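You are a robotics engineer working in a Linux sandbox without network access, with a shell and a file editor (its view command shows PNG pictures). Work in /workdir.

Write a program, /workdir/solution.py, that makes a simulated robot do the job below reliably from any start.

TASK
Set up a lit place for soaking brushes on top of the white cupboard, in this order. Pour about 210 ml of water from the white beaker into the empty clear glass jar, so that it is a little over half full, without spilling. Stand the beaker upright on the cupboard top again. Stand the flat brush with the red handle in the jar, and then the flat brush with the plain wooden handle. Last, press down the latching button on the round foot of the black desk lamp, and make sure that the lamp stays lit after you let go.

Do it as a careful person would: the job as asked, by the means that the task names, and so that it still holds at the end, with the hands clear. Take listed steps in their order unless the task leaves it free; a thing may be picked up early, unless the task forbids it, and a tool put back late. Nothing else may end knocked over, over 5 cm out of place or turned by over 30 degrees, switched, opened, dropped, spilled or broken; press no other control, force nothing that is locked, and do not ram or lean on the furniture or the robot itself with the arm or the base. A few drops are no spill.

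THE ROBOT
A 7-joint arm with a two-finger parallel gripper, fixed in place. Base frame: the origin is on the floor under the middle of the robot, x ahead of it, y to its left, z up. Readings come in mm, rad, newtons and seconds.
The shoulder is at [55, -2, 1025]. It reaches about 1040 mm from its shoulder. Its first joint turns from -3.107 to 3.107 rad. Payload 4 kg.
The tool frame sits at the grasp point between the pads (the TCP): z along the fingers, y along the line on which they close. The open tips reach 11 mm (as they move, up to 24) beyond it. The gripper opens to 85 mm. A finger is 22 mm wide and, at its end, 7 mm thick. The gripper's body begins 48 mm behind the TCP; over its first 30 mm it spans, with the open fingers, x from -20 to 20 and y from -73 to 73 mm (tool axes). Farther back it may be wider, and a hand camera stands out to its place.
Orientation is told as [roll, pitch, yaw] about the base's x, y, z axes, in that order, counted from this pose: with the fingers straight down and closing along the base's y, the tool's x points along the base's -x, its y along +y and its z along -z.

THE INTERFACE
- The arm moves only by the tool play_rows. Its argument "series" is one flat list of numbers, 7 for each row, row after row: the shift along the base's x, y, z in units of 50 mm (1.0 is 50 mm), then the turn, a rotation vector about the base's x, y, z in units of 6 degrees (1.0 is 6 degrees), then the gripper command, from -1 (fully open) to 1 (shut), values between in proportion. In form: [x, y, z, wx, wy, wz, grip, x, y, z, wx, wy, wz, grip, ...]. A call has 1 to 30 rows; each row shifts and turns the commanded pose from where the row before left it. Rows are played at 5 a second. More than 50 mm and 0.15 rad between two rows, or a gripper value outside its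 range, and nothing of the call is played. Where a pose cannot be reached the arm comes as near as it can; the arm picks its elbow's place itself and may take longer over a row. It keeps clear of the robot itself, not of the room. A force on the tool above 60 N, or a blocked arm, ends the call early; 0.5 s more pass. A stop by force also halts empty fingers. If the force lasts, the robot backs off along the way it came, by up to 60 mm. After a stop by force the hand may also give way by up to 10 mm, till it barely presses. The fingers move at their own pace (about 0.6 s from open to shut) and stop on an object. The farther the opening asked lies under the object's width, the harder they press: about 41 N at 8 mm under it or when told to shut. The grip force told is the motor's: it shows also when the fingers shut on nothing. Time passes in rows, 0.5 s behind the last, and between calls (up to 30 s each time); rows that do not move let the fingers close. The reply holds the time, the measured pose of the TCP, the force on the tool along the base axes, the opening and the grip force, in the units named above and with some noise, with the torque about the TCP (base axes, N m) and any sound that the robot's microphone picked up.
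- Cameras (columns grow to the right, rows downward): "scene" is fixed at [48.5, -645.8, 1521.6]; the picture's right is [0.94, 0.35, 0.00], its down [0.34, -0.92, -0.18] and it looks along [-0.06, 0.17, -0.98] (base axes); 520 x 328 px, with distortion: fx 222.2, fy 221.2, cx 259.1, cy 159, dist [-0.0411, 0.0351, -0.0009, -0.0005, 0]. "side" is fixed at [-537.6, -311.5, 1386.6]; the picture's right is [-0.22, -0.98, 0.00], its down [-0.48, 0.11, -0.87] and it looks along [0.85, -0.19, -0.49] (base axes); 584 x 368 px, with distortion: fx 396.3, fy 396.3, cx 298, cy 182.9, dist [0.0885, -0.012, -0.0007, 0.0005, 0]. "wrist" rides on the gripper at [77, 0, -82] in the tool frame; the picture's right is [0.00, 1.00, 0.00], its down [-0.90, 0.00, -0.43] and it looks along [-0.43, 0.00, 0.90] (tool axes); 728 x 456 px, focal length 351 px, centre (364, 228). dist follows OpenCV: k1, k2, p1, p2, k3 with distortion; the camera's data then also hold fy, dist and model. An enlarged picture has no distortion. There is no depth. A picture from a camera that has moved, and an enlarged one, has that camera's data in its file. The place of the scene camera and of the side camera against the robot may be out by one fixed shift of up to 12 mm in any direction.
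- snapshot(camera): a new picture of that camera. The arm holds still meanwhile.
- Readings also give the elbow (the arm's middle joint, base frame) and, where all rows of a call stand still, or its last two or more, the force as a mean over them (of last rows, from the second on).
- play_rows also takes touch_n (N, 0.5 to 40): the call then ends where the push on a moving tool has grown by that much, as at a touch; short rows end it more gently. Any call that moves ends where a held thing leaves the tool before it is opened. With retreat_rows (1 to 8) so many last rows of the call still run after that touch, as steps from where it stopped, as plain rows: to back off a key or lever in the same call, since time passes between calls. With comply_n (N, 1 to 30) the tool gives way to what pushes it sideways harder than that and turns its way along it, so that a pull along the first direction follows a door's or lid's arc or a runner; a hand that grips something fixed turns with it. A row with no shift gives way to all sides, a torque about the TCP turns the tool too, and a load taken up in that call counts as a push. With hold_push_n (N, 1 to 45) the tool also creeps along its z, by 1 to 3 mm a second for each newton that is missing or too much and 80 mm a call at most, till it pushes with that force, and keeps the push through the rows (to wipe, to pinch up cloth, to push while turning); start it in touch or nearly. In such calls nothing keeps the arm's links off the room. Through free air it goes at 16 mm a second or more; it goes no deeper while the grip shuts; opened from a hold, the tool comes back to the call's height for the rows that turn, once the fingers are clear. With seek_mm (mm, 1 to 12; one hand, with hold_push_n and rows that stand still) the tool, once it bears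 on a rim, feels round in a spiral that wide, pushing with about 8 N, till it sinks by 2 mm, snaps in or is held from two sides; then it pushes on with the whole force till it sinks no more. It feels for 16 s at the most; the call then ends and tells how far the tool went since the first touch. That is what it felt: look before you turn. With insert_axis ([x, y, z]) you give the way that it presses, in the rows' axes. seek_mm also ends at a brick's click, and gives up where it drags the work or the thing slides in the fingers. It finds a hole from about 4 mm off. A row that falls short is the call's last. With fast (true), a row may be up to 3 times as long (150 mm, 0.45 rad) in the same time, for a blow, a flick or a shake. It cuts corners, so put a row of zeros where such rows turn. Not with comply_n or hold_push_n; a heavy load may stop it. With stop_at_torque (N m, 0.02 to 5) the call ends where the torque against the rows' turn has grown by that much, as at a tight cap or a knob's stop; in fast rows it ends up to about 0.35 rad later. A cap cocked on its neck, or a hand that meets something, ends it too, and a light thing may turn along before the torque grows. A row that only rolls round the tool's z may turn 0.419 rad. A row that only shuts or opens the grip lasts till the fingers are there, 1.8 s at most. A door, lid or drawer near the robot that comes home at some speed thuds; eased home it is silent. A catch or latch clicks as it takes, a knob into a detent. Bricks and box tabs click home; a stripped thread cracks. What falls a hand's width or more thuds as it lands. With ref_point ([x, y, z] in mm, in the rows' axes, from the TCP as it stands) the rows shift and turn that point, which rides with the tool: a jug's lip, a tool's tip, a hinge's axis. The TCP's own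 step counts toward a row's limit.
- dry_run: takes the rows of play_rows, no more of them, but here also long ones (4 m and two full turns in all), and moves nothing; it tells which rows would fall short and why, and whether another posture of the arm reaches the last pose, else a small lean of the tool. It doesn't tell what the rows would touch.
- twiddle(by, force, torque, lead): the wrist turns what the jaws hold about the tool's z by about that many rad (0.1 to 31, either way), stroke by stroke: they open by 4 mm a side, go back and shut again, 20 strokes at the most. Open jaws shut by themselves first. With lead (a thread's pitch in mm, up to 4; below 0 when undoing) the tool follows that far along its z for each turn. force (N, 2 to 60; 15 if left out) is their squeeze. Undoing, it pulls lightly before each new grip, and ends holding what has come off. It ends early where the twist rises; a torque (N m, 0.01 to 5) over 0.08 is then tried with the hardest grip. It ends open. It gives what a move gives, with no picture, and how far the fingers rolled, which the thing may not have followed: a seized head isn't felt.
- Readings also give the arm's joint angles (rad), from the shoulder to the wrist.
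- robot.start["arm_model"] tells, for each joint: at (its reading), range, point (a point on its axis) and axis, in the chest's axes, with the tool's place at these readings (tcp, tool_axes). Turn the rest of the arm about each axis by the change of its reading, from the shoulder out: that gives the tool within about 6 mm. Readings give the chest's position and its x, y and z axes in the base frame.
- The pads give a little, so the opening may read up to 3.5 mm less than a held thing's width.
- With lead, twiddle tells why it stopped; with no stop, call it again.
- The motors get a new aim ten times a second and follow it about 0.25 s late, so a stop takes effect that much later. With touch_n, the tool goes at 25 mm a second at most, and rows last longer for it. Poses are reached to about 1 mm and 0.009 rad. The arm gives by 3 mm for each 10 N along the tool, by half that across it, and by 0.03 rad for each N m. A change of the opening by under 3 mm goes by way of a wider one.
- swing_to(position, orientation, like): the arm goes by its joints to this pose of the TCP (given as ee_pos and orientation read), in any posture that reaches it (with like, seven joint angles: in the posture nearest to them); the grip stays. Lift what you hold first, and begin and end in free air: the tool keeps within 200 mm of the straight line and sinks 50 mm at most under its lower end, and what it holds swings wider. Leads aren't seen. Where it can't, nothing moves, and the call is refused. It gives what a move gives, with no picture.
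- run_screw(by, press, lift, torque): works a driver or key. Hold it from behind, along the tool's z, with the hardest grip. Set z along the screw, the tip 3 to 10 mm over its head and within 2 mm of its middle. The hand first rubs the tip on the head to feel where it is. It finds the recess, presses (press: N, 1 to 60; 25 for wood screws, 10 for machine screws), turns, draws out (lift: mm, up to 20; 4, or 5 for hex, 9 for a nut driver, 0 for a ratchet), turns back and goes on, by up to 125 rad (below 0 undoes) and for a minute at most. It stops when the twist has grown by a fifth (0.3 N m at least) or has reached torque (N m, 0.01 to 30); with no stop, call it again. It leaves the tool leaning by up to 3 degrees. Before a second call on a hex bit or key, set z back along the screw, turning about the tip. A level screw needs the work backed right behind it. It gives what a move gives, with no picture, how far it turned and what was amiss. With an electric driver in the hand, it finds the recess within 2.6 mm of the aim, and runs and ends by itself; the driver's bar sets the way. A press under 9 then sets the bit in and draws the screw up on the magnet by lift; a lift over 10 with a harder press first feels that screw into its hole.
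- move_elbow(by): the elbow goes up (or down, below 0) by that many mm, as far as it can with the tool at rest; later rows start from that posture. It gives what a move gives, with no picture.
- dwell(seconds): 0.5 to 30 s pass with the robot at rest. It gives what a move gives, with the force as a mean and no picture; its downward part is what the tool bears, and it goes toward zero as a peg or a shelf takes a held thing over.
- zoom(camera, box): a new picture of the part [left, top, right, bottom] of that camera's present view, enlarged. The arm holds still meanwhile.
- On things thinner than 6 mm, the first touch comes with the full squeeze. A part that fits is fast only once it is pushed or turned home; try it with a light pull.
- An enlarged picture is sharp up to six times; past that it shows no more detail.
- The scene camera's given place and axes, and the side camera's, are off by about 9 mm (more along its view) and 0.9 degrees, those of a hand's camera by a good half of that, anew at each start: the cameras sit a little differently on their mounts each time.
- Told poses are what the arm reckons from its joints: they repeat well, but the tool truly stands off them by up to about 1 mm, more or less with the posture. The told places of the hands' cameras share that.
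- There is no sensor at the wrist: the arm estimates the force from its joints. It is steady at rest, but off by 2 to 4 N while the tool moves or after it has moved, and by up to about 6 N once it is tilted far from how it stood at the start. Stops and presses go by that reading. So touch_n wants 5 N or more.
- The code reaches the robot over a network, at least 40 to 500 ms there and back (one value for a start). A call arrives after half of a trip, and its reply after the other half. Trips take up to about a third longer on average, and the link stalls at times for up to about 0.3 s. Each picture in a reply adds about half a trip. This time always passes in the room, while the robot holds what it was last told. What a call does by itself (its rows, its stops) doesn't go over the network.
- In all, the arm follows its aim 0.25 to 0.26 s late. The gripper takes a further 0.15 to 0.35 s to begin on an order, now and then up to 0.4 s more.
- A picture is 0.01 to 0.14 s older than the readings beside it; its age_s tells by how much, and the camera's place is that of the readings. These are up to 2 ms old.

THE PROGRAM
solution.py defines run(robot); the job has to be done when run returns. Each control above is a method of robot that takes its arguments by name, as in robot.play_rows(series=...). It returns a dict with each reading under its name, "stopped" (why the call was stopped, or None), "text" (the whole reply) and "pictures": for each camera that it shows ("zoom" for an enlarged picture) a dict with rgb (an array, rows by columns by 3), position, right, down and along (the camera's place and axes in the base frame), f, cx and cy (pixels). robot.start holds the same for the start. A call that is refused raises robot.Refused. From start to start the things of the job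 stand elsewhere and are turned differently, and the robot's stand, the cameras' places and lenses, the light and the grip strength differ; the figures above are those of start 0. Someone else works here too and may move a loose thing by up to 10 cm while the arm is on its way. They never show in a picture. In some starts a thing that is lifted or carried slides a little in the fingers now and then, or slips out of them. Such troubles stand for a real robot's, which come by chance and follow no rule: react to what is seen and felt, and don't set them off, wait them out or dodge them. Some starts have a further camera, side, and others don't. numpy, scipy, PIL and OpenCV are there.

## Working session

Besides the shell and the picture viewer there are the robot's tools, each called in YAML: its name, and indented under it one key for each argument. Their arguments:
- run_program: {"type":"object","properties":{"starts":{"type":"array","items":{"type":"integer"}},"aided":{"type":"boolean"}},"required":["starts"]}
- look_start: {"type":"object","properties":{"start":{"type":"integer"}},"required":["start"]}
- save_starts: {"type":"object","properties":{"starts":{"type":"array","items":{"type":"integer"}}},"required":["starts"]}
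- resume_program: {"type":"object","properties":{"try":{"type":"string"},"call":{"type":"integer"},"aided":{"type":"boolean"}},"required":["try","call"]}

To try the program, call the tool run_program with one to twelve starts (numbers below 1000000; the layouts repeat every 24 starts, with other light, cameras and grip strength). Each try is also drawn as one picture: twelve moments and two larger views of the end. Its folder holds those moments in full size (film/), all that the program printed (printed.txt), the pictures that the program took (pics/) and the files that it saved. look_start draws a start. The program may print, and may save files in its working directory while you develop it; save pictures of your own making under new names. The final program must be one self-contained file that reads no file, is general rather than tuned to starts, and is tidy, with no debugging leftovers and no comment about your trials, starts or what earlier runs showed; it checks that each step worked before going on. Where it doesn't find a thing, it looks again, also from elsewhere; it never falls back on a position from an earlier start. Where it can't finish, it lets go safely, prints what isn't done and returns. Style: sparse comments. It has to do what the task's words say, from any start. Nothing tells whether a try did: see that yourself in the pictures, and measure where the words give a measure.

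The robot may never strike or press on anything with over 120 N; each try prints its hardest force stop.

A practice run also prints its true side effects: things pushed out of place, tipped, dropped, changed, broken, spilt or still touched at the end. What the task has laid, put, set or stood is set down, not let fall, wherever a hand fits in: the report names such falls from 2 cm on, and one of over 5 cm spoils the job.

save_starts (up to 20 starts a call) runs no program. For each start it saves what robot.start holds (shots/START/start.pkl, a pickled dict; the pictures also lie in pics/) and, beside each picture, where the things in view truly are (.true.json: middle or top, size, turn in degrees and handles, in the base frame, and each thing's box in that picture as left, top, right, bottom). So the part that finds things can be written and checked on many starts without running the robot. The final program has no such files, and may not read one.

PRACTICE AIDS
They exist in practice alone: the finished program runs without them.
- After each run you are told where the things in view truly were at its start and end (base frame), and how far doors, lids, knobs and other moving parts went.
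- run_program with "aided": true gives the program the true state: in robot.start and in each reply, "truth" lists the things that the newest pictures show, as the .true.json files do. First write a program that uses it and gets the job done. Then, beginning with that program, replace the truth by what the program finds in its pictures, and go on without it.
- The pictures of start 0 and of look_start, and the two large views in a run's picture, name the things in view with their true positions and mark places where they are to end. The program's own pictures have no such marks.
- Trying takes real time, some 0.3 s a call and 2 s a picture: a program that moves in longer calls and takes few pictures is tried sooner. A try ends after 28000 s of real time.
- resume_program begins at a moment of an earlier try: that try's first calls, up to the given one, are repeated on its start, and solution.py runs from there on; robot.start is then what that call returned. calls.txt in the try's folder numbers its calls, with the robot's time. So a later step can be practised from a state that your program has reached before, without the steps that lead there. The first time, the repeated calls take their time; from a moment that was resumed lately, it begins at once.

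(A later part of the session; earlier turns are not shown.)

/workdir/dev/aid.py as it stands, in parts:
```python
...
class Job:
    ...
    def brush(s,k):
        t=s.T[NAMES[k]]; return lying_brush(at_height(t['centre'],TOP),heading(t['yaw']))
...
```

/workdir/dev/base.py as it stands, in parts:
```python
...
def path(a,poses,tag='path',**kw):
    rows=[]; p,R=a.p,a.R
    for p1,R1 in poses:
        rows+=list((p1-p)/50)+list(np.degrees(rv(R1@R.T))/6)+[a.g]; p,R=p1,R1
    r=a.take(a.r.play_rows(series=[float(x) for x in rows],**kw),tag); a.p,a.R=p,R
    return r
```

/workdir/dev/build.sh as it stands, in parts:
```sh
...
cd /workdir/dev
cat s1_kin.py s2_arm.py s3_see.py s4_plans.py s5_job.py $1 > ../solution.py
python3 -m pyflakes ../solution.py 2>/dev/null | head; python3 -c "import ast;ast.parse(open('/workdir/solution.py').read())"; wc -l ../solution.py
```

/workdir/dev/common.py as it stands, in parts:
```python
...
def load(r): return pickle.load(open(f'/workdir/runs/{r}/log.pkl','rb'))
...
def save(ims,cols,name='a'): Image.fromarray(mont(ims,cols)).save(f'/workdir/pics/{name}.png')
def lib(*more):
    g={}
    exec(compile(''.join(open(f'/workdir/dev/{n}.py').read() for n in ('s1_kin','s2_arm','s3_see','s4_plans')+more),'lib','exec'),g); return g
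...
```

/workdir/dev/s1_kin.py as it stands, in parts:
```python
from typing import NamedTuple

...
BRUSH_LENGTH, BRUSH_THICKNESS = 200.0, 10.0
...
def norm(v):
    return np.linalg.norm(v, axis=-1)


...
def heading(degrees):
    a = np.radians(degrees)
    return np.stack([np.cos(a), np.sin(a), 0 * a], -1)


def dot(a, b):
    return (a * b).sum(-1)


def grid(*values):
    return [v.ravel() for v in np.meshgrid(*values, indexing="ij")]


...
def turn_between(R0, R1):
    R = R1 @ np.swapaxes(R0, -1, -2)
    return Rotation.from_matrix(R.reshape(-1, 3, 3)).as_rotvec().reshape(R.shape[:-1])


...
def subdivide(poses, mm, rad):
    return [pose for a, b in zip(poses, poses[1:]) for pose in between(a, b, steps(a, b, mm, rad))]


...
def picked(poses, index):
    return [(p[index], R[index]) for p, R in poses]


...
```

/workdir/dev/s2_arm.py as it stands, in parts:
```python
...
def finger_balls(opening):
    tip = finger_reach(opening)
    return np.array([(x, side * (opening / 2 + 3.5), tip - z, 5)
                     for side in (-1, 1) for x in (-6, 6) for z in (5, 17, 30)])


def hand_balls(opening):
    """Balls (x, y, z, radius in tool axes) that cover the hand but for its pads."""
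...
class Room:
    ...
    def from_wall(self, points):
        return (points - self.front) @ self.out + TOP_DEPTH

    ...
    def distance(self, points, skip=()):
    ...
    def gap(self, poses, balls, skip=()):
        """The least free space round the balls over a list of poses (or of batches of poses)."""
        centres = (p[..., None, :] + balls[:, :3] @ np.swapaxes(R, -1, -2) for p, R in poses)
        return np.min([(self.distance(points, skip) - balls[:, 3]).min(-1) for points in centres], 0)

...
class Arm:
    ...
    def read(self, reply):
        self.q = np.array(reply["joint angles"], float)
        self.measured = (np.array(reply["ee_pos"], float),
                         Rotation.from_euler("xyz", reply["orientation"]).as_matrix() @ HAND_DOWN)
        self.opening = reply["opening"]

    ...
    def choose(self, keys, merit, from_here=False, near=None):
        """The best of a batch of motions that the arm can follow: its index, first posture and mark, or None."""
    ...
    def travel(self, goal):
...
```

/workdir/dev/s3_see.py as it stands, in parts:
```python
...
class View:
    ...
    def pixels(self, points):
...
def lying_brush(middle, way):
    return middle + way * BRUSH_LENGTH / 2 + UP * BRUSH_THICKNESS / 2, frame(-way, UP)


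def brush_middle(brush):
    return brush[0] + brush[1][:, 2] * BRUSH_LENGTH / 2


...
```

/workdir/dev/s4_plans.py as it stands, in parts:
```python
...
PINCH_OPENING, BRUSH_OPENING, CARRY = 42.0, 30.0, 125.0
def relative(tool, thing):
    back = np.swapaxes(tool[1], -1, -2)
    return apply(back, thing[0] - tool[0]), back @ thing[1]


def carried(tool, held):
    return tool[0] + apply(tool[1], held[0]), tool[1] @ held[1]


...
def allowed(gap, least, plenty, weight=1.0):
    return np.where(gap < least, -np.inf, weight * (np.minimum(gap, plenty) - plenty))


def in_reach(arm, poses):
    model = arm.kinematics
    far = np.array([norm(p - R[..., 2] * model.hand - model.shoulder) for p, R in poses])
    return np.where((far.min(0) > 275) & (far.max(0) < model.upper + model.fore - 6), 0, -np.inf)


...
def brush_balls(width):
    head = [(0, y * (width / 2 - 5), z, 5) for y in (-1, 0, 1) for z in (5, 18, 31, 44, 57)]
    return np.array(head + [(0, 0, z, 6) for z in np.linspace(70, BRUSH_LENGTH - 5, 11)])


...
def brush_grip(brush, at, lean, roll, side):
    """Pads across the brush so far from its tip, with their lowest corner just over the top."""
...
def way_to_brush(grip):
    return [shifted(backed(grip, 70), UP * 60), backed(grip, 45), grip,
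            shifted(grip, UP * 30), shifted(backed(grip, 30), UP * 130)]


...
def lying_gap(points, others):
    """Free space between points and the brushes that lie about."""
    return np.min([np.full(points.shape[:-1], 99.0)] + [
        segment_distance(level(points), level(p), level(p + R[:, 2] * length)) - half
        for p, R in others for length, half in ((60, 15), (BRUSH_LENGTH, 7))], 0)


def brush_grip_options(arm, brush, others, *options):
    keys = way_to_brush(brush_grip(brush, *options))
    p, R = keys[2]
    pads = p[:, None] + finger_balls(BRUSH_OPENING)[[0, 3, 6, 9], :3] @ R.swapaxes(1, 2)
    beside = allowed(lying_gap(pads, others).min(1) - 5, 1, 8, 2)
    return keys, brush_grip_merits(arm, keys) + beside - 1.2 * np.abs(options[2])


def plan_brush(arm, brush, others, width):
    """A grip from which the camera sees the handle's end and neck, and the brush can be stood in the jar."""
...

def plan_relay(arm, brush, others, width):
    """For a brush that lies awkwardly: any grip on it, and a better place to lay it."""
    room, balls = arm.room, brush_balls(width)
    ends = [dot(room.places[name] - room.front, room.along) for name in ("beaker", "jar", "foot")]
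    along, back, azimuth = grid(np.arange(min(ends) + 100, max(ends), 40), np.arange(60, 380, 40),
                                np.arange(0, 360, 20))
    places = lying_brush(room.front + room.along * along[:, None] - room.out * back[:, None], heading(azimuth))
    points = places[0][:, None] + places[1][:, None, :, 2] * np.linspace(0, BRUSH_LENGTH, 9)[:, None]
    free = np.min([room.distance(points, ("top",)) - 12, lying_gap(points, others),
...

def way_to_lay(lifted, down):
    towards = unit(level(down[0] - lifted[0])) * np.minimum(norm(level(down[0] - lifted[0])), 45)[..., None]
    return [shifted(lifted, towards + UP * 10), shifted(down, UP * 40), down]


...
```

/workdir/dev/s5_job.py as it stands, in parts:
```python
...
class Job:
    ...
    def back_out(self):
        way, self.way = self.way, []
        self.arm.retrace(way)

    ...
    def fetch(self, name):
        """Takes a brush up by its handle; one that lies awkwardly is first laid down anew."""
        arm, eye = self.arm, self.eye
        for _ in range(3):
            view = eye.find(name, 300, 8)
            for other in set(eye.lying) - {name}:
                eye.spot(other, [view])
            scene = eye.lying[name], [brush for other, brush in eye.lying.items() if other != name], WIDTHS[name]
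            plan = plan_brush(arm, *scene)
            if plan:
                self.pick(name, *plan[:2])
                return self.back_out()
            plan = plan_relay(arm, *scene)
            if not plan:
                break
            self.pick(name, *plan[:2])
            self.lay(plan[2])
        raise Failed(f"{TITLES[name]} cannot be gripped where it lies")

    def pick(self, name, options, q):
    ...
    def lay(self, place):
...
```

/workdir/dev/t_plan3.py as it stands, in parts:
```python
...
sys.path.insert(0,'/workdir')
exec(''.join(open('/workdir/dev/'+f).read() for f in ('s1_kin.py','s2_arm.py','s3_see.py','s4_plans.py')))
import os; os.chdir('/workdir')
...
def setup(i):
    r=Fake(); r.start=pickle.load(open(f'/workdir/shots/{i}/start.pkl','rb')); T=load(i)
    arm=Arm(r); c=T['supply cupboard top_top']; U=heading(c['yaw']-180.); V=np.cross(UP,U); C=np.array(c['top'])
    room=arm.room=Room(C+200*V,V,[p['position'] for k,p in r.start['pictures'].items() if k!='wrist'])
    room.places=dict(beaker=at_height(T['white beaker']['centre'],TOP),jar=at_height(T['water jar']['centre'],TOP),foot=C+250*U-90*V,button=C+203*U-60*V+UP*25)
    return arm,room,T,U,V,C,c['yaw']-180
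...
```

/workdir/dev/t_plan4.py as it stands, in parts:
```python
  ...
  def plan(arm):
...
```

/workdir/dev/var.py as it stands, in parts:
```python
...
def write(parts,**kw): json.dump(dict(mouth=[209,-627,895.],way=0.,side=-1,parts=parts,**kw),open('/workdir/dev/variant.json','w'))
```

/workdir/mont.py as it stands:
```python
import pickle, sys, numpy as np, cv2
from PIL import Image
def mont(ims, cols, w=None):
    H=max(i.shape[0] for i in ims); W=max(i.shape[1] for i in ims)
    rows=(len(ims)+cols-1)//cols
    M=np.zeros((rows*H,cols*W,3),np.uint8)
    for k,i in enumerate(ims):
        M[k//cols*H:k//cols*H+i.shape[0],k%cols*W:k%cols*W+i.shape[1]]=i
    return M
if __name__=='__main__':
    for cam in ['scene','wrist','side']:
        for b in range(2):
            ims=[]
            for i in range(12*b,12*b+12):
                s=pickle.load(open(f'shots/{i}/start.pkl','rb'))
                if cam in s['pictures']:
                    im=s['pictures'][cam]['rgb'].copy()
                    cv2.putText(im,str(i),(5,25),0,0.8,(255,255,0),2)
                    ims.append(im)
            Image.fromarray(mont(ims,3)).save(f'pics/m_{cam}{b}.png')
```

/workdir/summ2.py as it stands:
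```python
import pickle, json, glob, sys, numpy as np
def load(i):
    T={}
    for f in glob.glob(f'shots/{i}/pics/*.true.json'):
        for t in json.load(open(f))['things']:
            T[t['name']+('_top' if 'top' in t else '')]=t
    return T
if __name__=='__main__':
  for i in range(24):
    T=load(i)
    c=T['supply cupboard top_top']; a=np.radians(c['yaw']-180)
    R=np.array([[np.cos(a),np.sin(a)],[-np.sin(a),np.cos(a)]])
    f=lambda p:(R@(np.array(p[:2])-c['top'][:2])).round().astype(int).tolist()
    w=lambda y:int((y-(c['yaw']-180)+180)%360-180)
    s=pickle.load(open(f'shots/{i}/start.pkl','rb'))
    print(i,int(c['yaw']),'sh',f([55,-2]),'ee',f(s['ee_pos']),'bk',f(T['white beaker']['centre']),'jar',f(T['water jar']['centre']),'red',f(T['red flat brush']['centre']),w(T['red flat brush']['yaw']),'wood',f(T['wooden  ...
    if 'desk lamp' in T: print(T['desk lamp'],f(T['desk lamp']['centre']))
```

```bash
cd /workdir/dev; rm -f bh.pkl held.pkl; cat > t_jarlast.py <<'E'
from common import *
import glob,os,re
g=lib()
ims=[];res=[]
for r in sorted(glob.glob('/workdir/runs/03[234]_*')):
    n=os.path.basename(r)
    if not os.path.exists(r+'/log.pkl'): continue
    L=load(n); last=None; jar=None
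    for l in open(r+'/out.txt'):
        if 'spot jar True' in l: jar=np.array([float(v) for v in re.findall(r'\[(.*?)\]',l)[0].split()])
        if '> insert ' in l: name=l.split()[-1]; last=None
        if '= brush_in_hand V' in l: last=int(l.split('brush_in_hand V')[1].split()[0])
        if 'play_rows' in l and last is not None:
            _,p,T,tool,op,held,mount=L[last]; last=None
            v=g['View'](p,mount,tool,op)
            ring=g['RINGS']['jar']
            c,rad,share=g['search_ring'](v,ring,jar,np.eye(3),(115,115))
            shows=g['ring_shows'](v,ring,jar)
            res.append((share,np.linalg.norm(c-jar),shows))
            print(n,name,'share %.2f d %.1f'%(share,np.linalg.norm(c-jar)),shows)
            im=p['rgb'].copy()
            for u in v.pixels(jar+g['heading'](np.arange(0,360,20))*37.4): cv2.circle(im,(int(u[0]),int(u[1])),2,(0,255,0),-1)
            ims.append(cv2.resize(im,(364,228),interpolation=cv2.INTER_AREA))
save(ims[-20:],5)
E
python3 t_jarlast.py | tail -80
```

```text
032_start141 red share 0.17 d 2.1 False
032_start141 wood share 0.08 d 2.3 False
032_start150 red share 0.03 d 31.5 False
032_start150 wood share 0.04 d 40.5 False
032_start151 red share 0.18 d 2.1 False
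032_start151 wood share 0.88 d 0.0 True
032_start151 wood share 0.16 d 1.5 False
032_start152 red share 0.04 d 58.2 False
032_start152 wood share 0.03 d 73.7 False
032_start153 red share 0.15 d 1.5 False
032_start153 wood share 0.02 d 15.6 False
032_start154 red share 0.05 d 109.6 False
032_start154 wood share 0.04 d 114.4 False
032_start155 red share 0.03 d 41.0 False
032_start155 wood share 0.14 d 2.3 False
032_start156 red share 0.07 d 2.9 False
032_start156 wood share 0.04 d 100.4 False
032_start157 red share 0.18 d 127.2 False
032_start157 wood share 0.03 d 51.0 False
032_start158 red share 0.05 d 13.3 False
032_start158 wood share 0.08 d 114.6 False
032_start159 red share 0.09 d 3.3 False
032_start159 wood share 0.03 d 76.2 False
032_start160 red share 0.05 d 41.8 False
032_start160 wood share 0.02 d 28.1 False
033_start161 red share 0.12 d 3.3 False
033_start161 red share 0.03 d 64.7 False
033_start162 red share 0.19 d 1.0 False
033_start162 wood share 0.15 d 2.3 False
033_start163 red share 0.04 d 14.5 False
033_start163 wood share 0.05 d 82.0 False
033_start164 red share 0.11 d 4.4 False
033_start164 wood share 0.04 d 120.7 False
033_start165 red share 0.15 d 2.3 False
033_start165 wood share 0.02 d 100.7 False
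033_start166 red share 0.19 d 1.0 False
033_start166 wood share 0.05 d 57.7 False
033_start167 red share 0.12 d 1.0 False
033_start167 wood share 0.15 d 1.0 False
033_start168 red share 0.07 d 10.3 False
033_start168 wood share 0.03 d 48.2 False
033_start169 red share 0.05 d 33.6 False
033_start169 wood share 0.04 d 43.7 False
033_start170 red share 0.15 d 3.1 False
033_start170 wood share 0.06 d 0.0 False
033_start171 red share 0.25 d 1.0 True
033_start171 wood share 0.16 d 3.1 False
034_start173 red share 0.07 d 90.6 False
034_start173 wood share 0.02 d 40.6 False
034_start174 red share 0.06 d 34.9 False
034_start174 wood share 0.05 d 5.2 False
034_start175 red share 0.07 d 92.9 False
034_start175 wood share 0.07 d 22.4 False
034_start176 red share 0.16 d 1.0 False
034_start176 wood share 0.03 d 37.8 False
034_start177 red share 0.15 d 1.0 False
034_start177 wood share 0.02 d 40.6 False
034_start178 red share 0.17 d 3.3 False
034_start178 wood share 0.16 d 1.5 False
034_start179 red share 0.07 d 72.7 False
034_start179 wood share 0.16 d 2.3 False
034_start180 red share 0.09 d 2.1 False
034_start180 wood share 0.03 d 34.8 False
034_start181 red share 0.10 d 105.4 False
034_start181 wood share 0.06 d 111.3 False
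034_start182 red share 0.03 d 13.5 False
034_start182 wood share 0.06 d 38.5 False
034_start183 red share 0.19 d 3.3 False
034_start183 wood share 0.16 d 2.3 False
034_start184 red share 0.15 d 1.5 False
034_start184 wood share 0.15 d 2.1 False
```

View /workdir/pics/a.png

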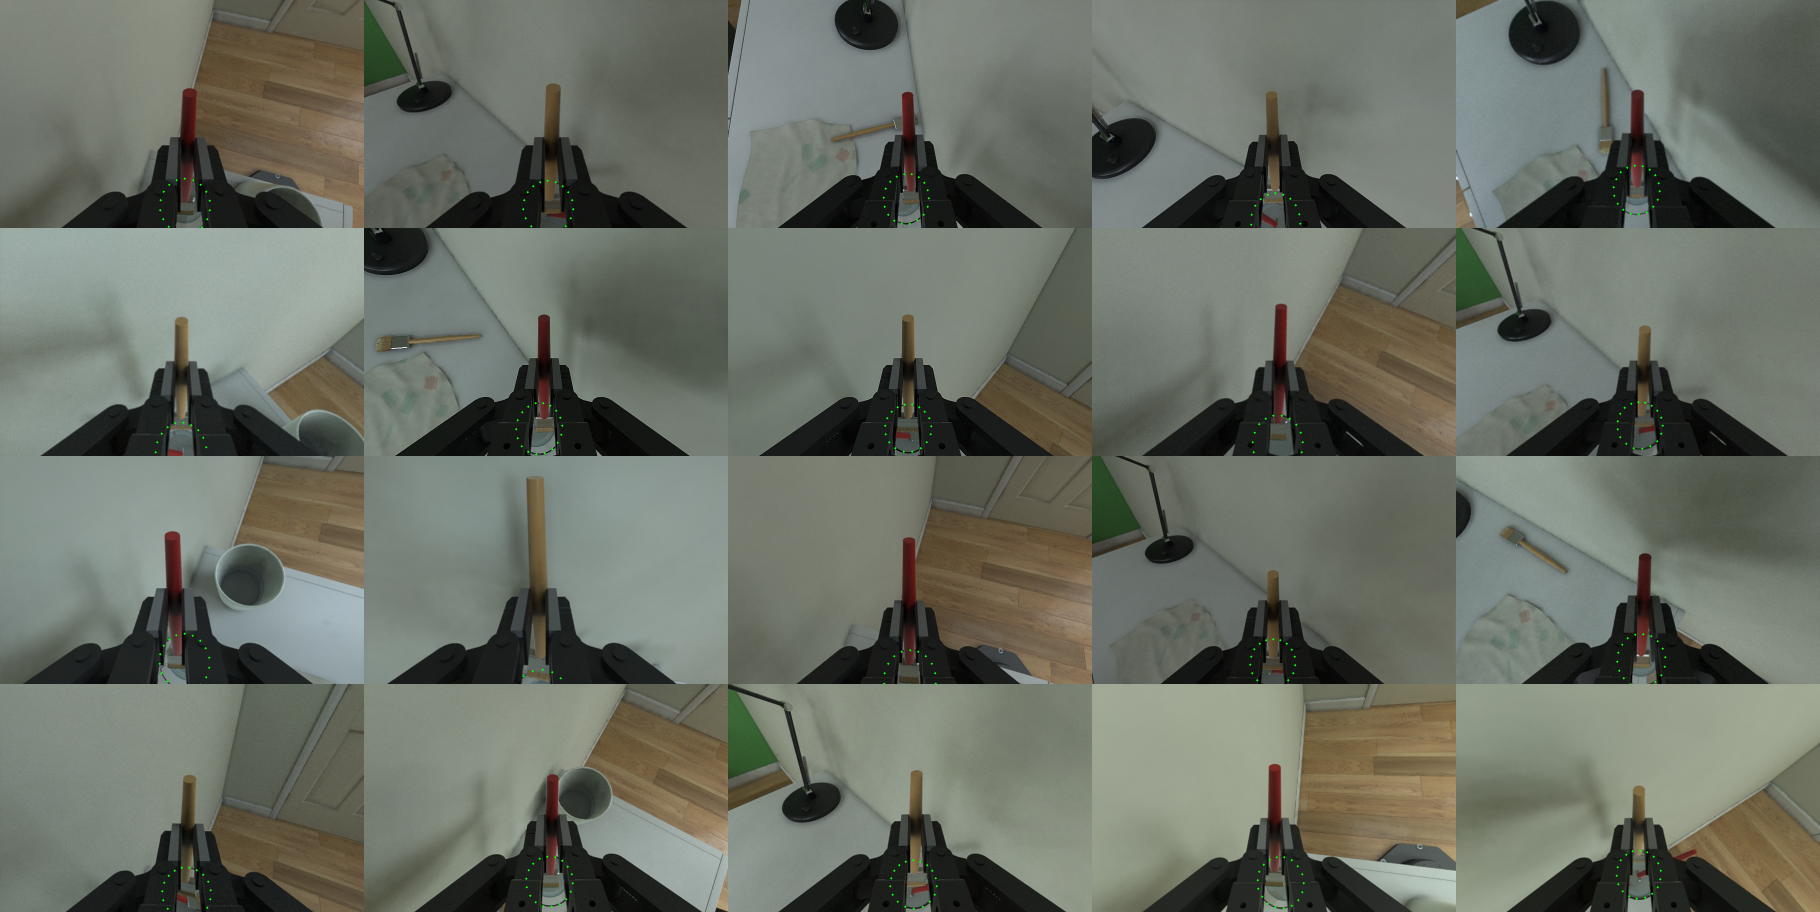

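```bash
cd /workdir/dev; cat t_land.py t_bad.py; nproc; free -m
```

```text
import sys
exec(open('/workdir/dev/t_plan3.py').read().split("if __name__")[0])
def cases(kind,layouts,n):
    for i in layouts:
        arm,room,T,U,V,C,y0=setup(i); room.places.pop('button'); arm.q=np.array([-1.2,.2,0,1.7,0,1.,0]); rng=np.random.default_rng(i)
        B={k:T[m] for k,m in(('red','red flat brush'),('wood','wooden paste brush'))}; done=0
        while done<n:
            name=('red','wood')[done%2]; c=at_height(B[name]['centre'],TOP); yaw=B[name]['yaw']
            if kind=='A': c=c+heading(rng.uniform(0,360))*rng.uniform(50,100); yaw+=rng.uniform(-20,20)
            elif kind=='B': c=room.places['jar']+heading(rng.uniform(0,360))*rng.uniform(40,170); yaw=rng.uniform(0,360)
            else: c=c+(room.places['jar']-c)*rng.uniform(0,.8)+level(rng.normal(0,50,3)); yaw=rng.uniform(0,360)
            b=lying_brush(c,heading(yaw)); w={'red':24.,'wood':30.}[name]
            others=[lying_brush(at_height(B['wood']['centre'],TOP),heading(B['wood']['yaw']))] if name=='red' else []
            pts=b[0]+brush_balls(w)[:,:3]@b[1].T
            if room.gap([b],brush_balls(w),('top',))<0 or lying_gap(pts,others).min()<5 or dot(room.front-c,room.out)<25 or dot(c-C,U)<-420: continue
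            done+=1; room.standing=[]
            if name=='wood':
                g=standing_brush(room.places['jar'],np.array(y0+rng.choice([0,45,90,135,180.])),np.array(28.),9,np.array(0.),24.); room.standing=[(g[0],g[0]+g[1][:,2]*200)]
            yield i,arm,room,b,others,w,C,U,V,y0
if __name__=='__main__':
    kind=sys.argv[1]; res=[]; bad=[]
    for i,arm,room,b,others,w,C,U,V,y0 in cases(kind,range(24),int(sys.argv[2])):
        t=time.time(); r='direct' if plan_brush(arm,b,others,w) else 'relay' if plan_relay(arm,b,others,w) else 'none'; res.append(r)
        if r=='none': bad.append((i,b,others,w,room.standing))
    print(kind,{k:res.count(k) for k in set(res)}); pickle.dump(bad,open(f'/workdir/dev/bad{kind}.pkl','wb'))
import sys
exec(open('/workdir/dev/t_plan3.py').read().split("if __name__")[0])
from mont import mont
from PIL import Image
ims=[]
for kind in sys.argv[1]:
  for k,(i,b,others,w,standing) in enumerate(pickle.load(open(f'/workdir/dev/bad{kind}.pkl','rb'))):
    arm,room,T,U,V,C,y0=setup(i); room.places.pop('button'); room.standing=standing; arm.q=np.array([-1.2,.2,0,1.7,0,1.,0])
    im=np.full((220,360,3),255,np.uint8); px=lambda p:(int(190+(p-C)@U*.4),int(90+(p-C)@V*.4))
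    cv2.line(im,px(C-450*U-200*V),px(C+400*U-200*V),(0,0,0),2); cv2.line(im,px(C-450*U+200*V),px(C+400*U+200*V),(150,150,150),1)
    for n,r in(('beaker',47),('jar',39),('foot',85)): cv2.circle(im,px(room.places[n]),int(r*.4),(0,0,200) if n=='jar' else(0,0,0),1)
    for q,c in[(b,(255,0,0))]+[(o,(200,150,0)) for o in others]:
        cv2.line(im,px(q[0]),px(q[0]+q[1][:,2]*200),c,3); cv2.line(im,px(q[0]+q[1][:,2]*10),px(q[0]+q[1][:,2]*50),c,9)
    for a,e in standing: cv2.line(im,px(a),px(e),(200,0,200),2)
    s=px(arm.kinematics.shoulder); cv2.circle(im,(s[0],min(s[1],215)),4,(0,150,0),-1)
    options = grid((85, 75, 100, 120, 140), (0, -15, 15, -30, 30, -45), (0, -8, 8), (1, -1))
    keys, merit = brush_grip_options(arm, b, others, *options); f=arm.choose(keys[:4],merit)
    cv2.putText(im,f'{kind}{k} L{i} n{np.isfinite(merit).sum()} ik{bool(f)}',(4,205),0,.5,(0,0,0),1); ims.append(im)
Image.fromarray(mont(ims,5)).save('/workdir/pics/a.png')
2
               total        used        free      shared  buff/cache   available
Mem:            3984         382        2107          13        1726        3602
Swap:              0           0           0
```

```bash
cd /workdir/dev; mkdir -p bak2; cp s*_*.py bak2/; python3 - <<'E'
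s=open('s4_plans.py').read()
a=s.index('def plan_relay'); b=s.index('def way_to_lay')
new='''def better_places(arm, brush, others):
    """Free places on the top at which a brush would lie handy, the best first."""
    room = arm.room
    ends = [dot(room.places[name] - room.front, room.along) for name in ("beaker", "jar", "foot")]
    along, back, azimuth = grid(np.arange(min(ends) + 100, max(ends), 40), np.arange(60, 380, 40),
                                np.arange(0, 360, 20))
    places = lying_brush(room.front + room.along * along[:, None] - room.out * back[:, None], heading(azimuth))
    points = places[0][:, None] + places[1][:, None, :, 2] * np.linspace(0, BRUSH_LENGTH, 9)[:, None]
    free = np.min([room.distance(points, ("top",)) - 12, lying_gap(points, others),
                   dot(room.front - points, room.out)], 0).min(1)
    usual = [np.full(len(free), v) for v in (150, 20, 0, 1)]
    liking = (allowed(free, 22, 40) + brush_grip_options(arm, places, others, *usual)[1]
              - 0.04 * norm(points[:, 4] - brush_middle(brush)) - 2 * norm(turn_between(brush[1], places[1])))
    return [(places[0][i], places[1][i]) for i in np.argsort(-liking)[:40] if np.isfinite(liking[i])]


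def plan_relay(arm, brush, others, width):
    """For a brush that lies awkwardly: any grip on it, its first posture, a better place to lay it and, where it
    cannot be carried there low and straight, the posture over that place."""
    room, balls = arm.room, brush_balls(width)
    options = grid((85, 75, 100, 120, 140), (0, -15, 15, -30, 30, -45), (0, -8, 8), (1, -1))
    keys, merit = brush_grip_options(arm, brush, others, *options)
    merit -= 0.15 * np.abs(options[0] - 85) + 0.25 * np.abs(options[1])
    held, least = relative(keys[2], brush), min(room.gap([brush], balls, ("top",)) - 1, 8)
    for low, place in product((True, False), better_places(arm, brush, others)):
        there, more = brush_grip_options(arm, place, others, *options)
        carry = way_to_lay(keys[3], there[2]) if low else keys[4:]
        aloft = [carried(pose, held) for pose in subdivide([keys[3]] + carry[:2], 40, 0.25)]
        more += (allowed(room.gap(aloft, balls, ("top",)), least, 8)
                 + allowed(room.gap(subdivide([keys[3]] + carry, 40, 0.25), hand_balls(12)), 4, 15))
        found = arm.choose(keys[:4] + carry, merit + more)
        arrives = found and (low or arm.choose(picked(there, [found[0]]), np.zeros(1), near=found[1]))
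        then = arrives and plan_brush(arm, place, others, width)
        if then and then[2] > -38:
            return [v[found[0]] for v in options], found[1], place, None if low else arrives[1]
    return None


'''
s=s[:a]+new+s[b:]
open('s4_plans.py','w').write(s)
s=open('s1_kin.py').read()
s=s.replace("from typing import NamedTuple","from itertools import product\nfrom typing import NamedTuple")
open('s1_kin.py','w').write(s)
s=open('s5_job.py').read()
s=s.replace("""            self.pick(name, *plan[:2])
            self.lay(plan[2])
""","""            options, q, place, over_place = plan
            self.pick(name, options, q)
            if over_place is not None:
                self.back_out()
                arm.travel(over_place)
            self.lay(place)
""")
open('s5_job.py','w').write(s)
E
head -20 t_plan3.py
cat > t_bad2.py <<'E'
import sys
exec(open('/workdir/dev/t_plan3.py').read().split("if __name__")[0])
for kind in sys.argv[1]:
  for k,(i,b,others,w,standing) in enumerate(pickle.load(open(f'/workdir/dev/bad{kind}.pkl','rb'))):
    arm,room,T,U,V,C,y0=setup(i); room.places.pop('button'); room.standing=standing; arm.q=np.array([-1.2,.2,0,1.7,0,1.,0])
    t=time.time(); p=plan_relay(arm,b,others,w)
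    print(kind,k,i,p and (np.array(p[0]),p[3]),'%.1fs'%(time.time()-t),flush=True)
E
python3 t_bad2.py ACB; python3 t_bad.py ACB
```

```text
import sys,pickle,time
sys.path.insert(0,'/workdir')
exec(''.join(open('/workdir/dev/'+f).read() for f in ('s1_kin.py','s2_arm.py','s3_see.py','s4_plans.py')))
import os; os.chdir('/workdir')
from summ2 import load
class Fake:
    class Refused(Exception): pass
def setup(i):
    r=Fake(); r.start=pickle.load(open(f'/workdir/shots/{i}/start.pkl','rb')); T=load(i)
    arm=Arm(r); c=T['supply cupboard top_top']; U=heading(c['yaw']-180.); V=np.cross(UP,U); C=np.array(c['top'])
    room=arm.room=Room(C+200*V,V,[p['position'] for k,p in r.start['pictures'].items() if k!='wrist'])
    room.places=dict(beaker=at_height(T['white beaker']['centre'],TOP),jar=at_height(T['water jar']['centre'],TOP),foot=C+250*U-90*V,button=C+203*U-60*V+UP*25)
    return arm,room,T,U,V,C,c['yaw']-180
np.set_printoptions(precision=2,suppress=True,linewidth=200)
if __name__=='__main__':
 for i in map(int,sys.argv[1:]) if sys.argv[1:] else range(24):
    arm,room,T,U,V,C,y0=setup(i); out=[]
    w=lambda v:int((np.degrees(np.arctan2(v[1],v[0]))-y0+180)%360-180)
    uv=lambda p:(int((p-C)@U),int((p-C)@V))
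    arm.q=np.array([-.8,.1,0,1.7,0,1.,0])
A 0 0 None 2.4s
A 1 0 None 2.5s
A 2 1 None 2.2s
A 3 4 None 2.4s
A 4 4 None 2.3s
A 5 5 None 2.6s
A 6 11 None 2.3s
A 7 14 None 2.2s
A 8 15 None 2.4s
C 0 0 None 2.4s
C 1 0 None 2.3s
C 2 8 None 2.5s
C 3 10 None 2.2s
C 4 10 None 2.5s
C 5 12 None 2.1s
C 6 18 None 2.3s
C 7 22 None 2.4s
B 0 2 (array([100,  15,   0,  -1]), array([-1.12,  0.39,  0.  ,  1.71,  0.28,  0.91, -1.13])) 2.0s
B 1 4 None 2.7s
B 2 4 None 2.3s
B 3 4 None 2.4s
B 4 4 (array([120,   0,  -8,  -1]), array([-1.04,  0.54,  0.5 ,  1.48, -0.4 ,  1.26, -2.56])) 1.9s
B 5 5 None 2.3s
B 6 5 None 2.6s
B 7 5 None 2.0s
B 8 7 (array([85,  0,  0, -1]), array([-0.81,  0.4 ,  0.  ,  1.66,  0.  ,  1.08, -0.24])) 2.3s
B 9 8 (array([140,   0,  -8,   1]), array([-0.8 ,  0.44,  0.5 ,  1.65, -0.1 ,  1.03, -2.54])) 2.0s
B 10 8 None 2.3s
B 11 10 (array([100,   0,  -8,   1]), array([-0.81,  0.36,  0.  ,  1.73,  0.01,  0.91, -1.64])) 2.0s
B 12 11 None 2.1s
B 13 12 None 2.2s
B 14 13 (array([140,   0,   8,  -1]), array([-0.77,  0.26,  0.  ,  1.88, -0.16,  0.97, -0.18])) 1.7s
B 15 13 None 2.3s
B 16 13 None 2.3s
B 17 13 None 2.2s
B 18 14 None 2.3s
B 19 14 None 2.7s
B 20 16 (array([85,  0,  0,  1]), array([-0.8 ,  0.46,  0.  ,  1.56,  0.  ,  1.12,  1.15])) 2.0s
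B 21 17 None 2.2s
B 22 19 (array([ 75, -45,   8,   1]), array([-2.09,  0.76,  0.  ,  1.41, -0.74,  1.4 ,  2.44])) 2.1s
B 23 21 None 2.4s
B 24 21 None 2.2s
B 25 21 (array([100,   0,   0,  -1]), array([-0.78,  0.28,  0.  ,  1.84, -0.  ,  1.02, -1.31])) 1.7s
B 26 23 None 2.3s
```

View /workdir/pics/a.png

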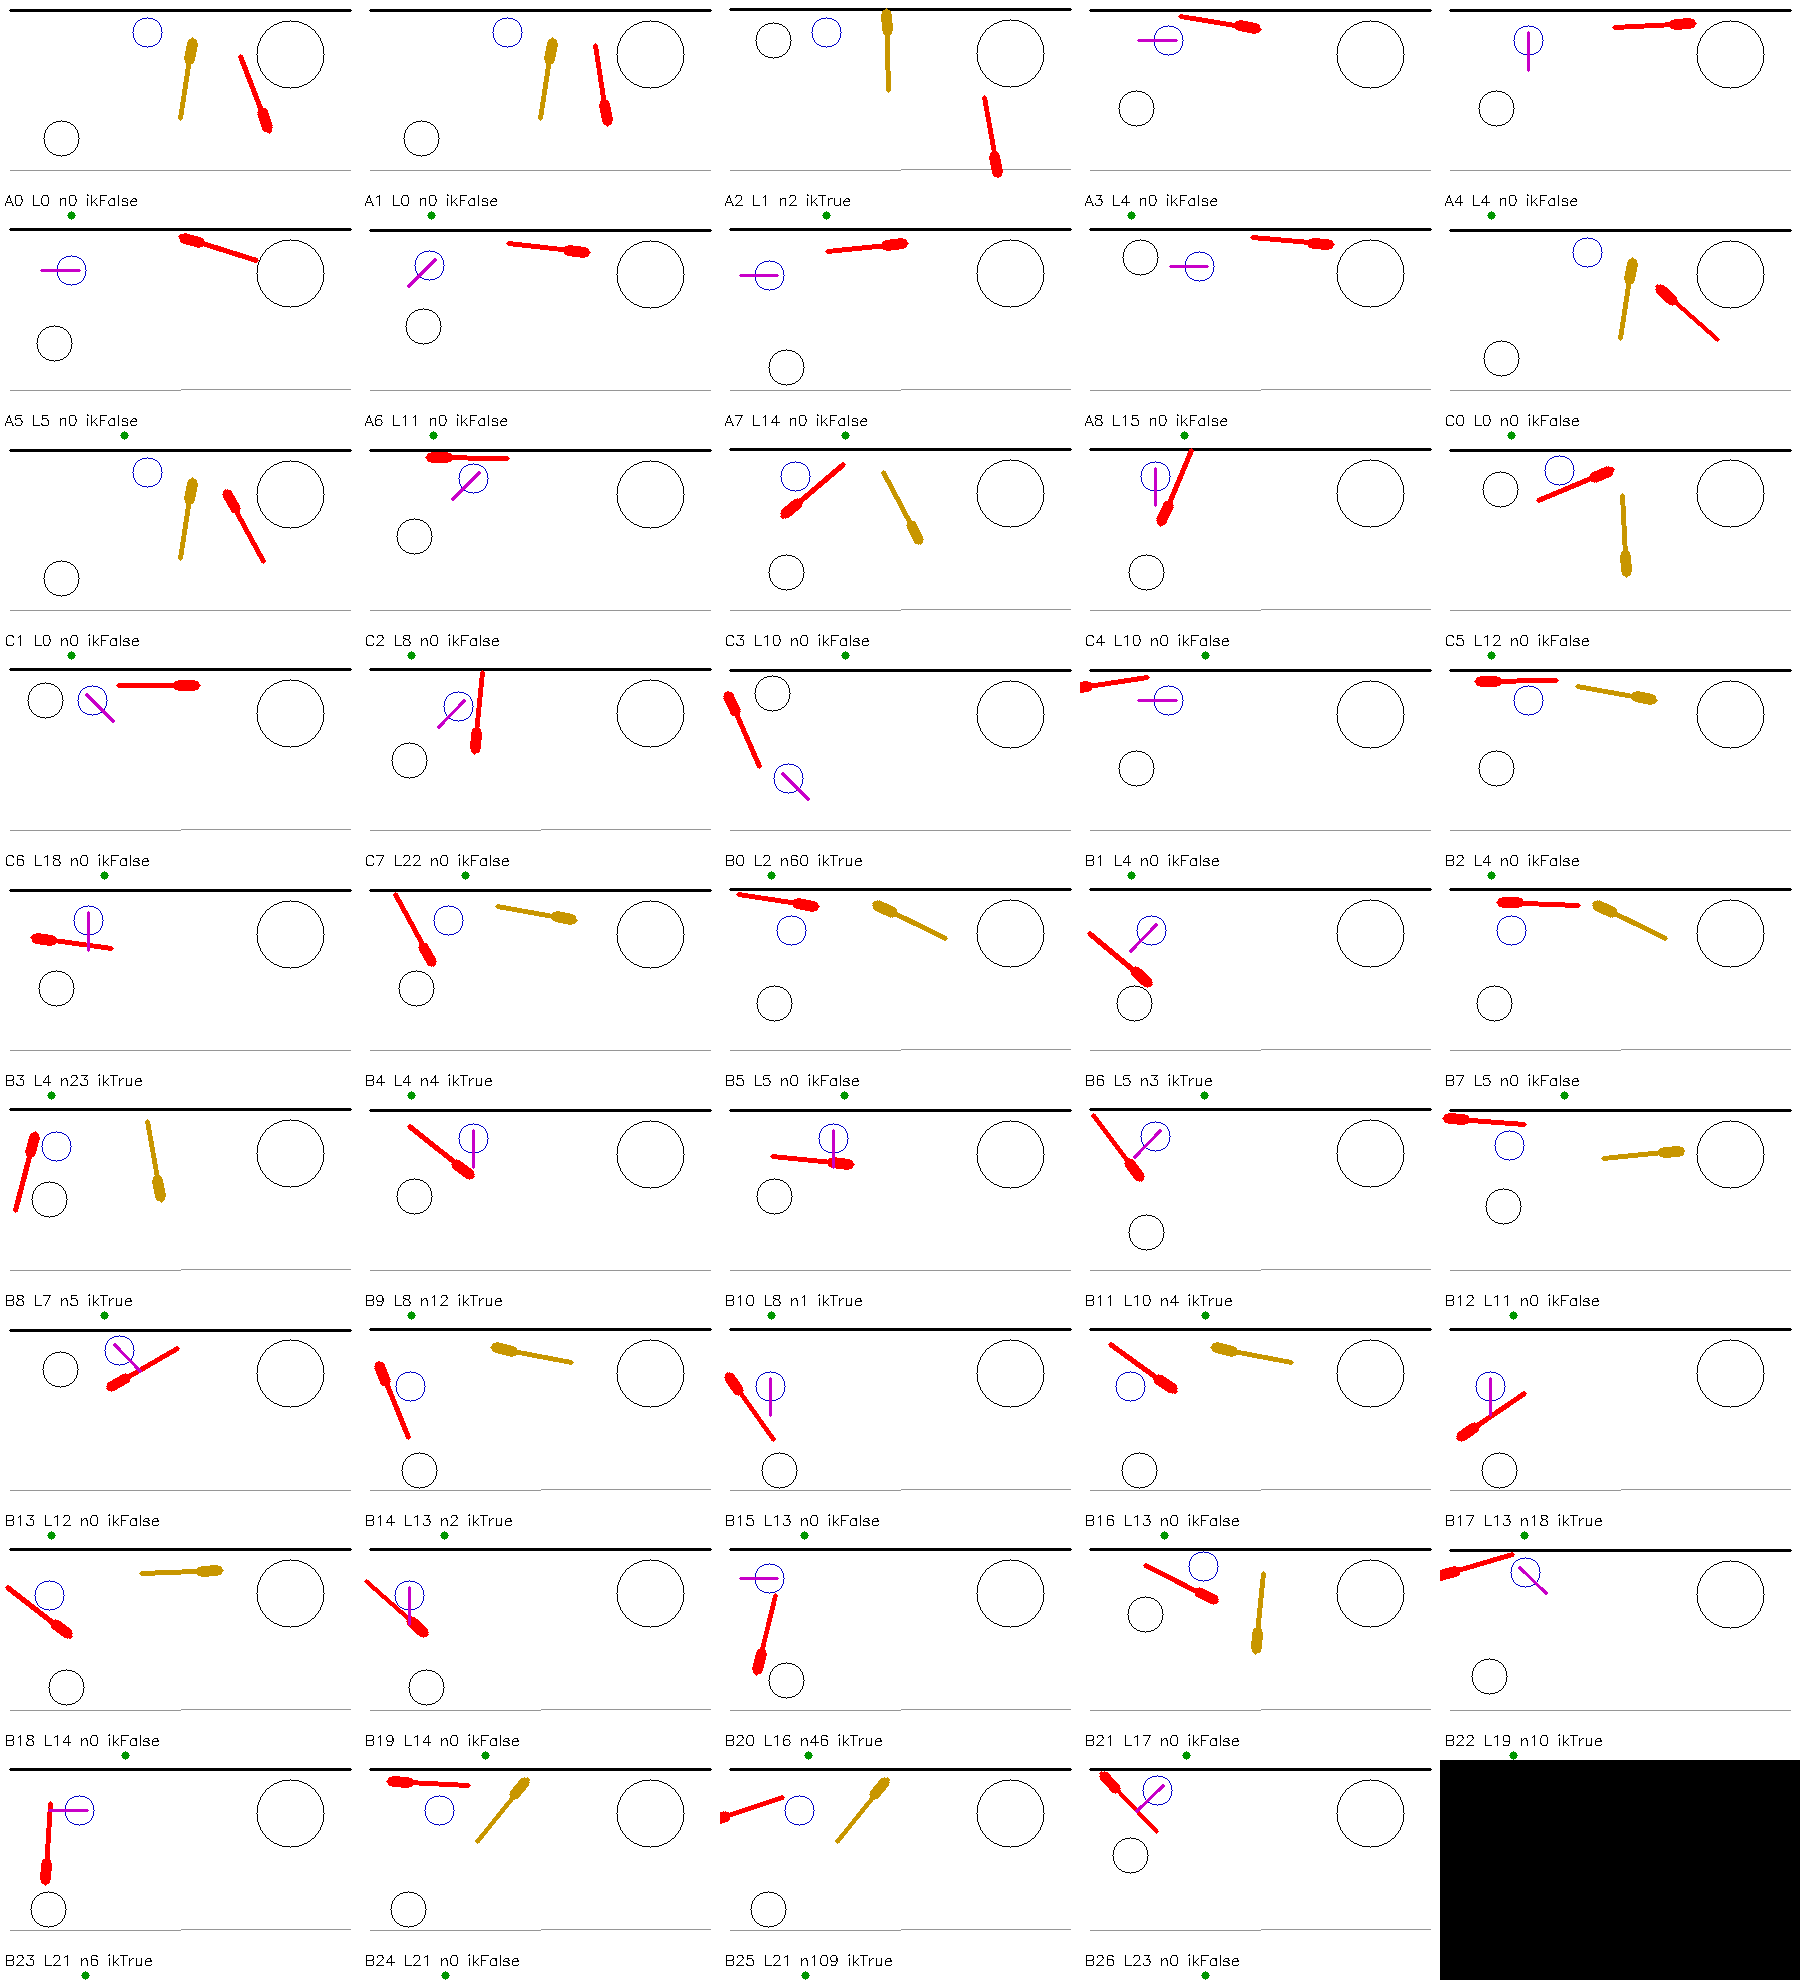

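```bash
cd /workdir/dev; cat > t_l0.py <<'E'
import sys
exec(open('/workdir/dev/t_plan3.py').read().split("if __name__")[0])
for kind,k in (('A',0),('A',1),('C',0),('C',1),('A',7),('C',6)):
    i,b,others,w,standing=pickle.load(open(f'/workdir/dev/bad{kind}.pkl','rb'))[k]
    arm,room,T,U,V,C,y0=setup(i); room.places.pop('button'); room.standing=standing; arm.q=np.array([-1.2,.2,0,1.7,0,1.,0])
    options = grid((85, 75, 100, 120, 140), (0, -15, 15, -30, 30, -45), (0, -8, 8), (1, -1))
    keys=way_to_brush(brush_grip(b,*options))
    g1=room.gap(keys, hand_balls(BRUSH_OPENING)); g2=room.gap(keys, finger_balls(BRUSH_OPENING), ("top",)); r=in_reach(arm,keys)
    print(kind,k,i,room.cameras,'hand',g1.max(),'fing',g2.max(),'reach',np.isfinite(r).sum(), brush_middle(b), room.from_wall(brush_middle(b)))
    j=g1.argmax(); print([o[j] for o in options],[round(float(room.gap([(p[j],R[j])],hand_balls(30))),1) for p,R in keys])
    p,R=keys[np.argmin([room.gap([(p[j],R[j])],hand_balls(30)) for p,R in keys])]; B=hand_balls(30); pts=p[j]+B[:,:3]@R[j].T; m=(room.distance(pts)-B[:,3]).argmin(); print('  ball',B[m],pts[m],room.from_wall(pts[m]))
E
python3 t_l0.py
```

```text
A 0 0 [array([  48.5, -645.8, 1521.6]), array([-537.6, -311.5, 1386.6])] hand 24.101104371587994 fing 42.88926051635613 reach 60 [ 512.34 -588.02  805.  ] 211.97980069245398
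[np.int64(100), np.int64(15), np.int64(-8), np.int64(1)] [58.0, 62.9, 24.1, 50.3, 33.1]
  ball [  0.   -27.   -23.58  15.  ] [ 526.89 -606.84  855.68] 193.16354280148994
A 1 0 [array([  48.5, -645.8, 1521.6]), array([-537.6, -311.5, 1386.6])] hand 33.214449152606996 fing 50.98412027387033 reach 76 [ 479.3  -610.39  805.  ] 189.6072413530503
[np.int64(75), np.int64(15), np.int64(0), np.int64(1)] [39.0, 45.3, 33.2, 45.5, 41.9]
  ball [  0.   -27.   -23.58  15.  ] [ 507.95 -602.17  850.59] 197.83059816594948
C 0 0 [array([  48.5, -645.8, 1521.6]), array([-537.6, -311.5, 1386.6])] hand 35.56498731983577 fing 43.448960550383305 reach 0 [ 493.11 -589.54  805.  ] 210.4583320484753
[np.int64(75), np.int64(-15), np.int64(0), np.int64(-1)] [52.5, 56.8, 35.6, 55.7, 59.4]
  ball [  0.   -27.   -23.58  15.  ] [ 483.03 -634.55  850.59] 165.4530773419234
C 1 0 [array([  48.5, -645.8, 1521.6]), array([-537.6, -311.5, 1386.6])] hand 32.22449863939993 fing 43.49826321941612 reach 30 [ 486.43 -606.81  805.  ] 193.189291248093
[np.int64(120), np.int64(-15), np.int64(8), np.int64(-1)] [67.0, 68.9, 32.2, 55.5, 42.7]
  ball [  0.   -27.   -23.58  15.  ] [ 507.92 -609.65  855.68] 190.34544306998976
A 7 14 [array([  67.2, -500.3, 1528.2]), array([-217.9, -841.2, 1241.1])] hand -0.4719518468491515 fing 27.029108164197908 reach 86 [ 563.61 -433.21  805.  ] 45.14948380626936
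[np.int64(140), np.int64(30), np.int64(-8), np.int64(1)] [11.6, 2.5, -0.5, -0.5, 4.7]
  ball [  0.   -52.25 -72.    15.  ] [ 520.29 -519.84  898.61] 14.528048153150849
C 6 18 [array([  64.6, -489.2, 1369.2]), array([-687.6, -651.7, 1435.4])] hand -12.044399557197778 fing 18.76737014106851 reach 126 [ 586.76 -344.66  805.  ] 41.187684204220545
[np.int64(75), np.int64(0), np.int64(-8), np.int64(1)] [-2.3, -5.8, -12.0, -12.0, -7.9]
  ball [  0.   -52.25 -72.    15.  ] [ 631.59 -353.9   905.94] 2.955600442802222
```

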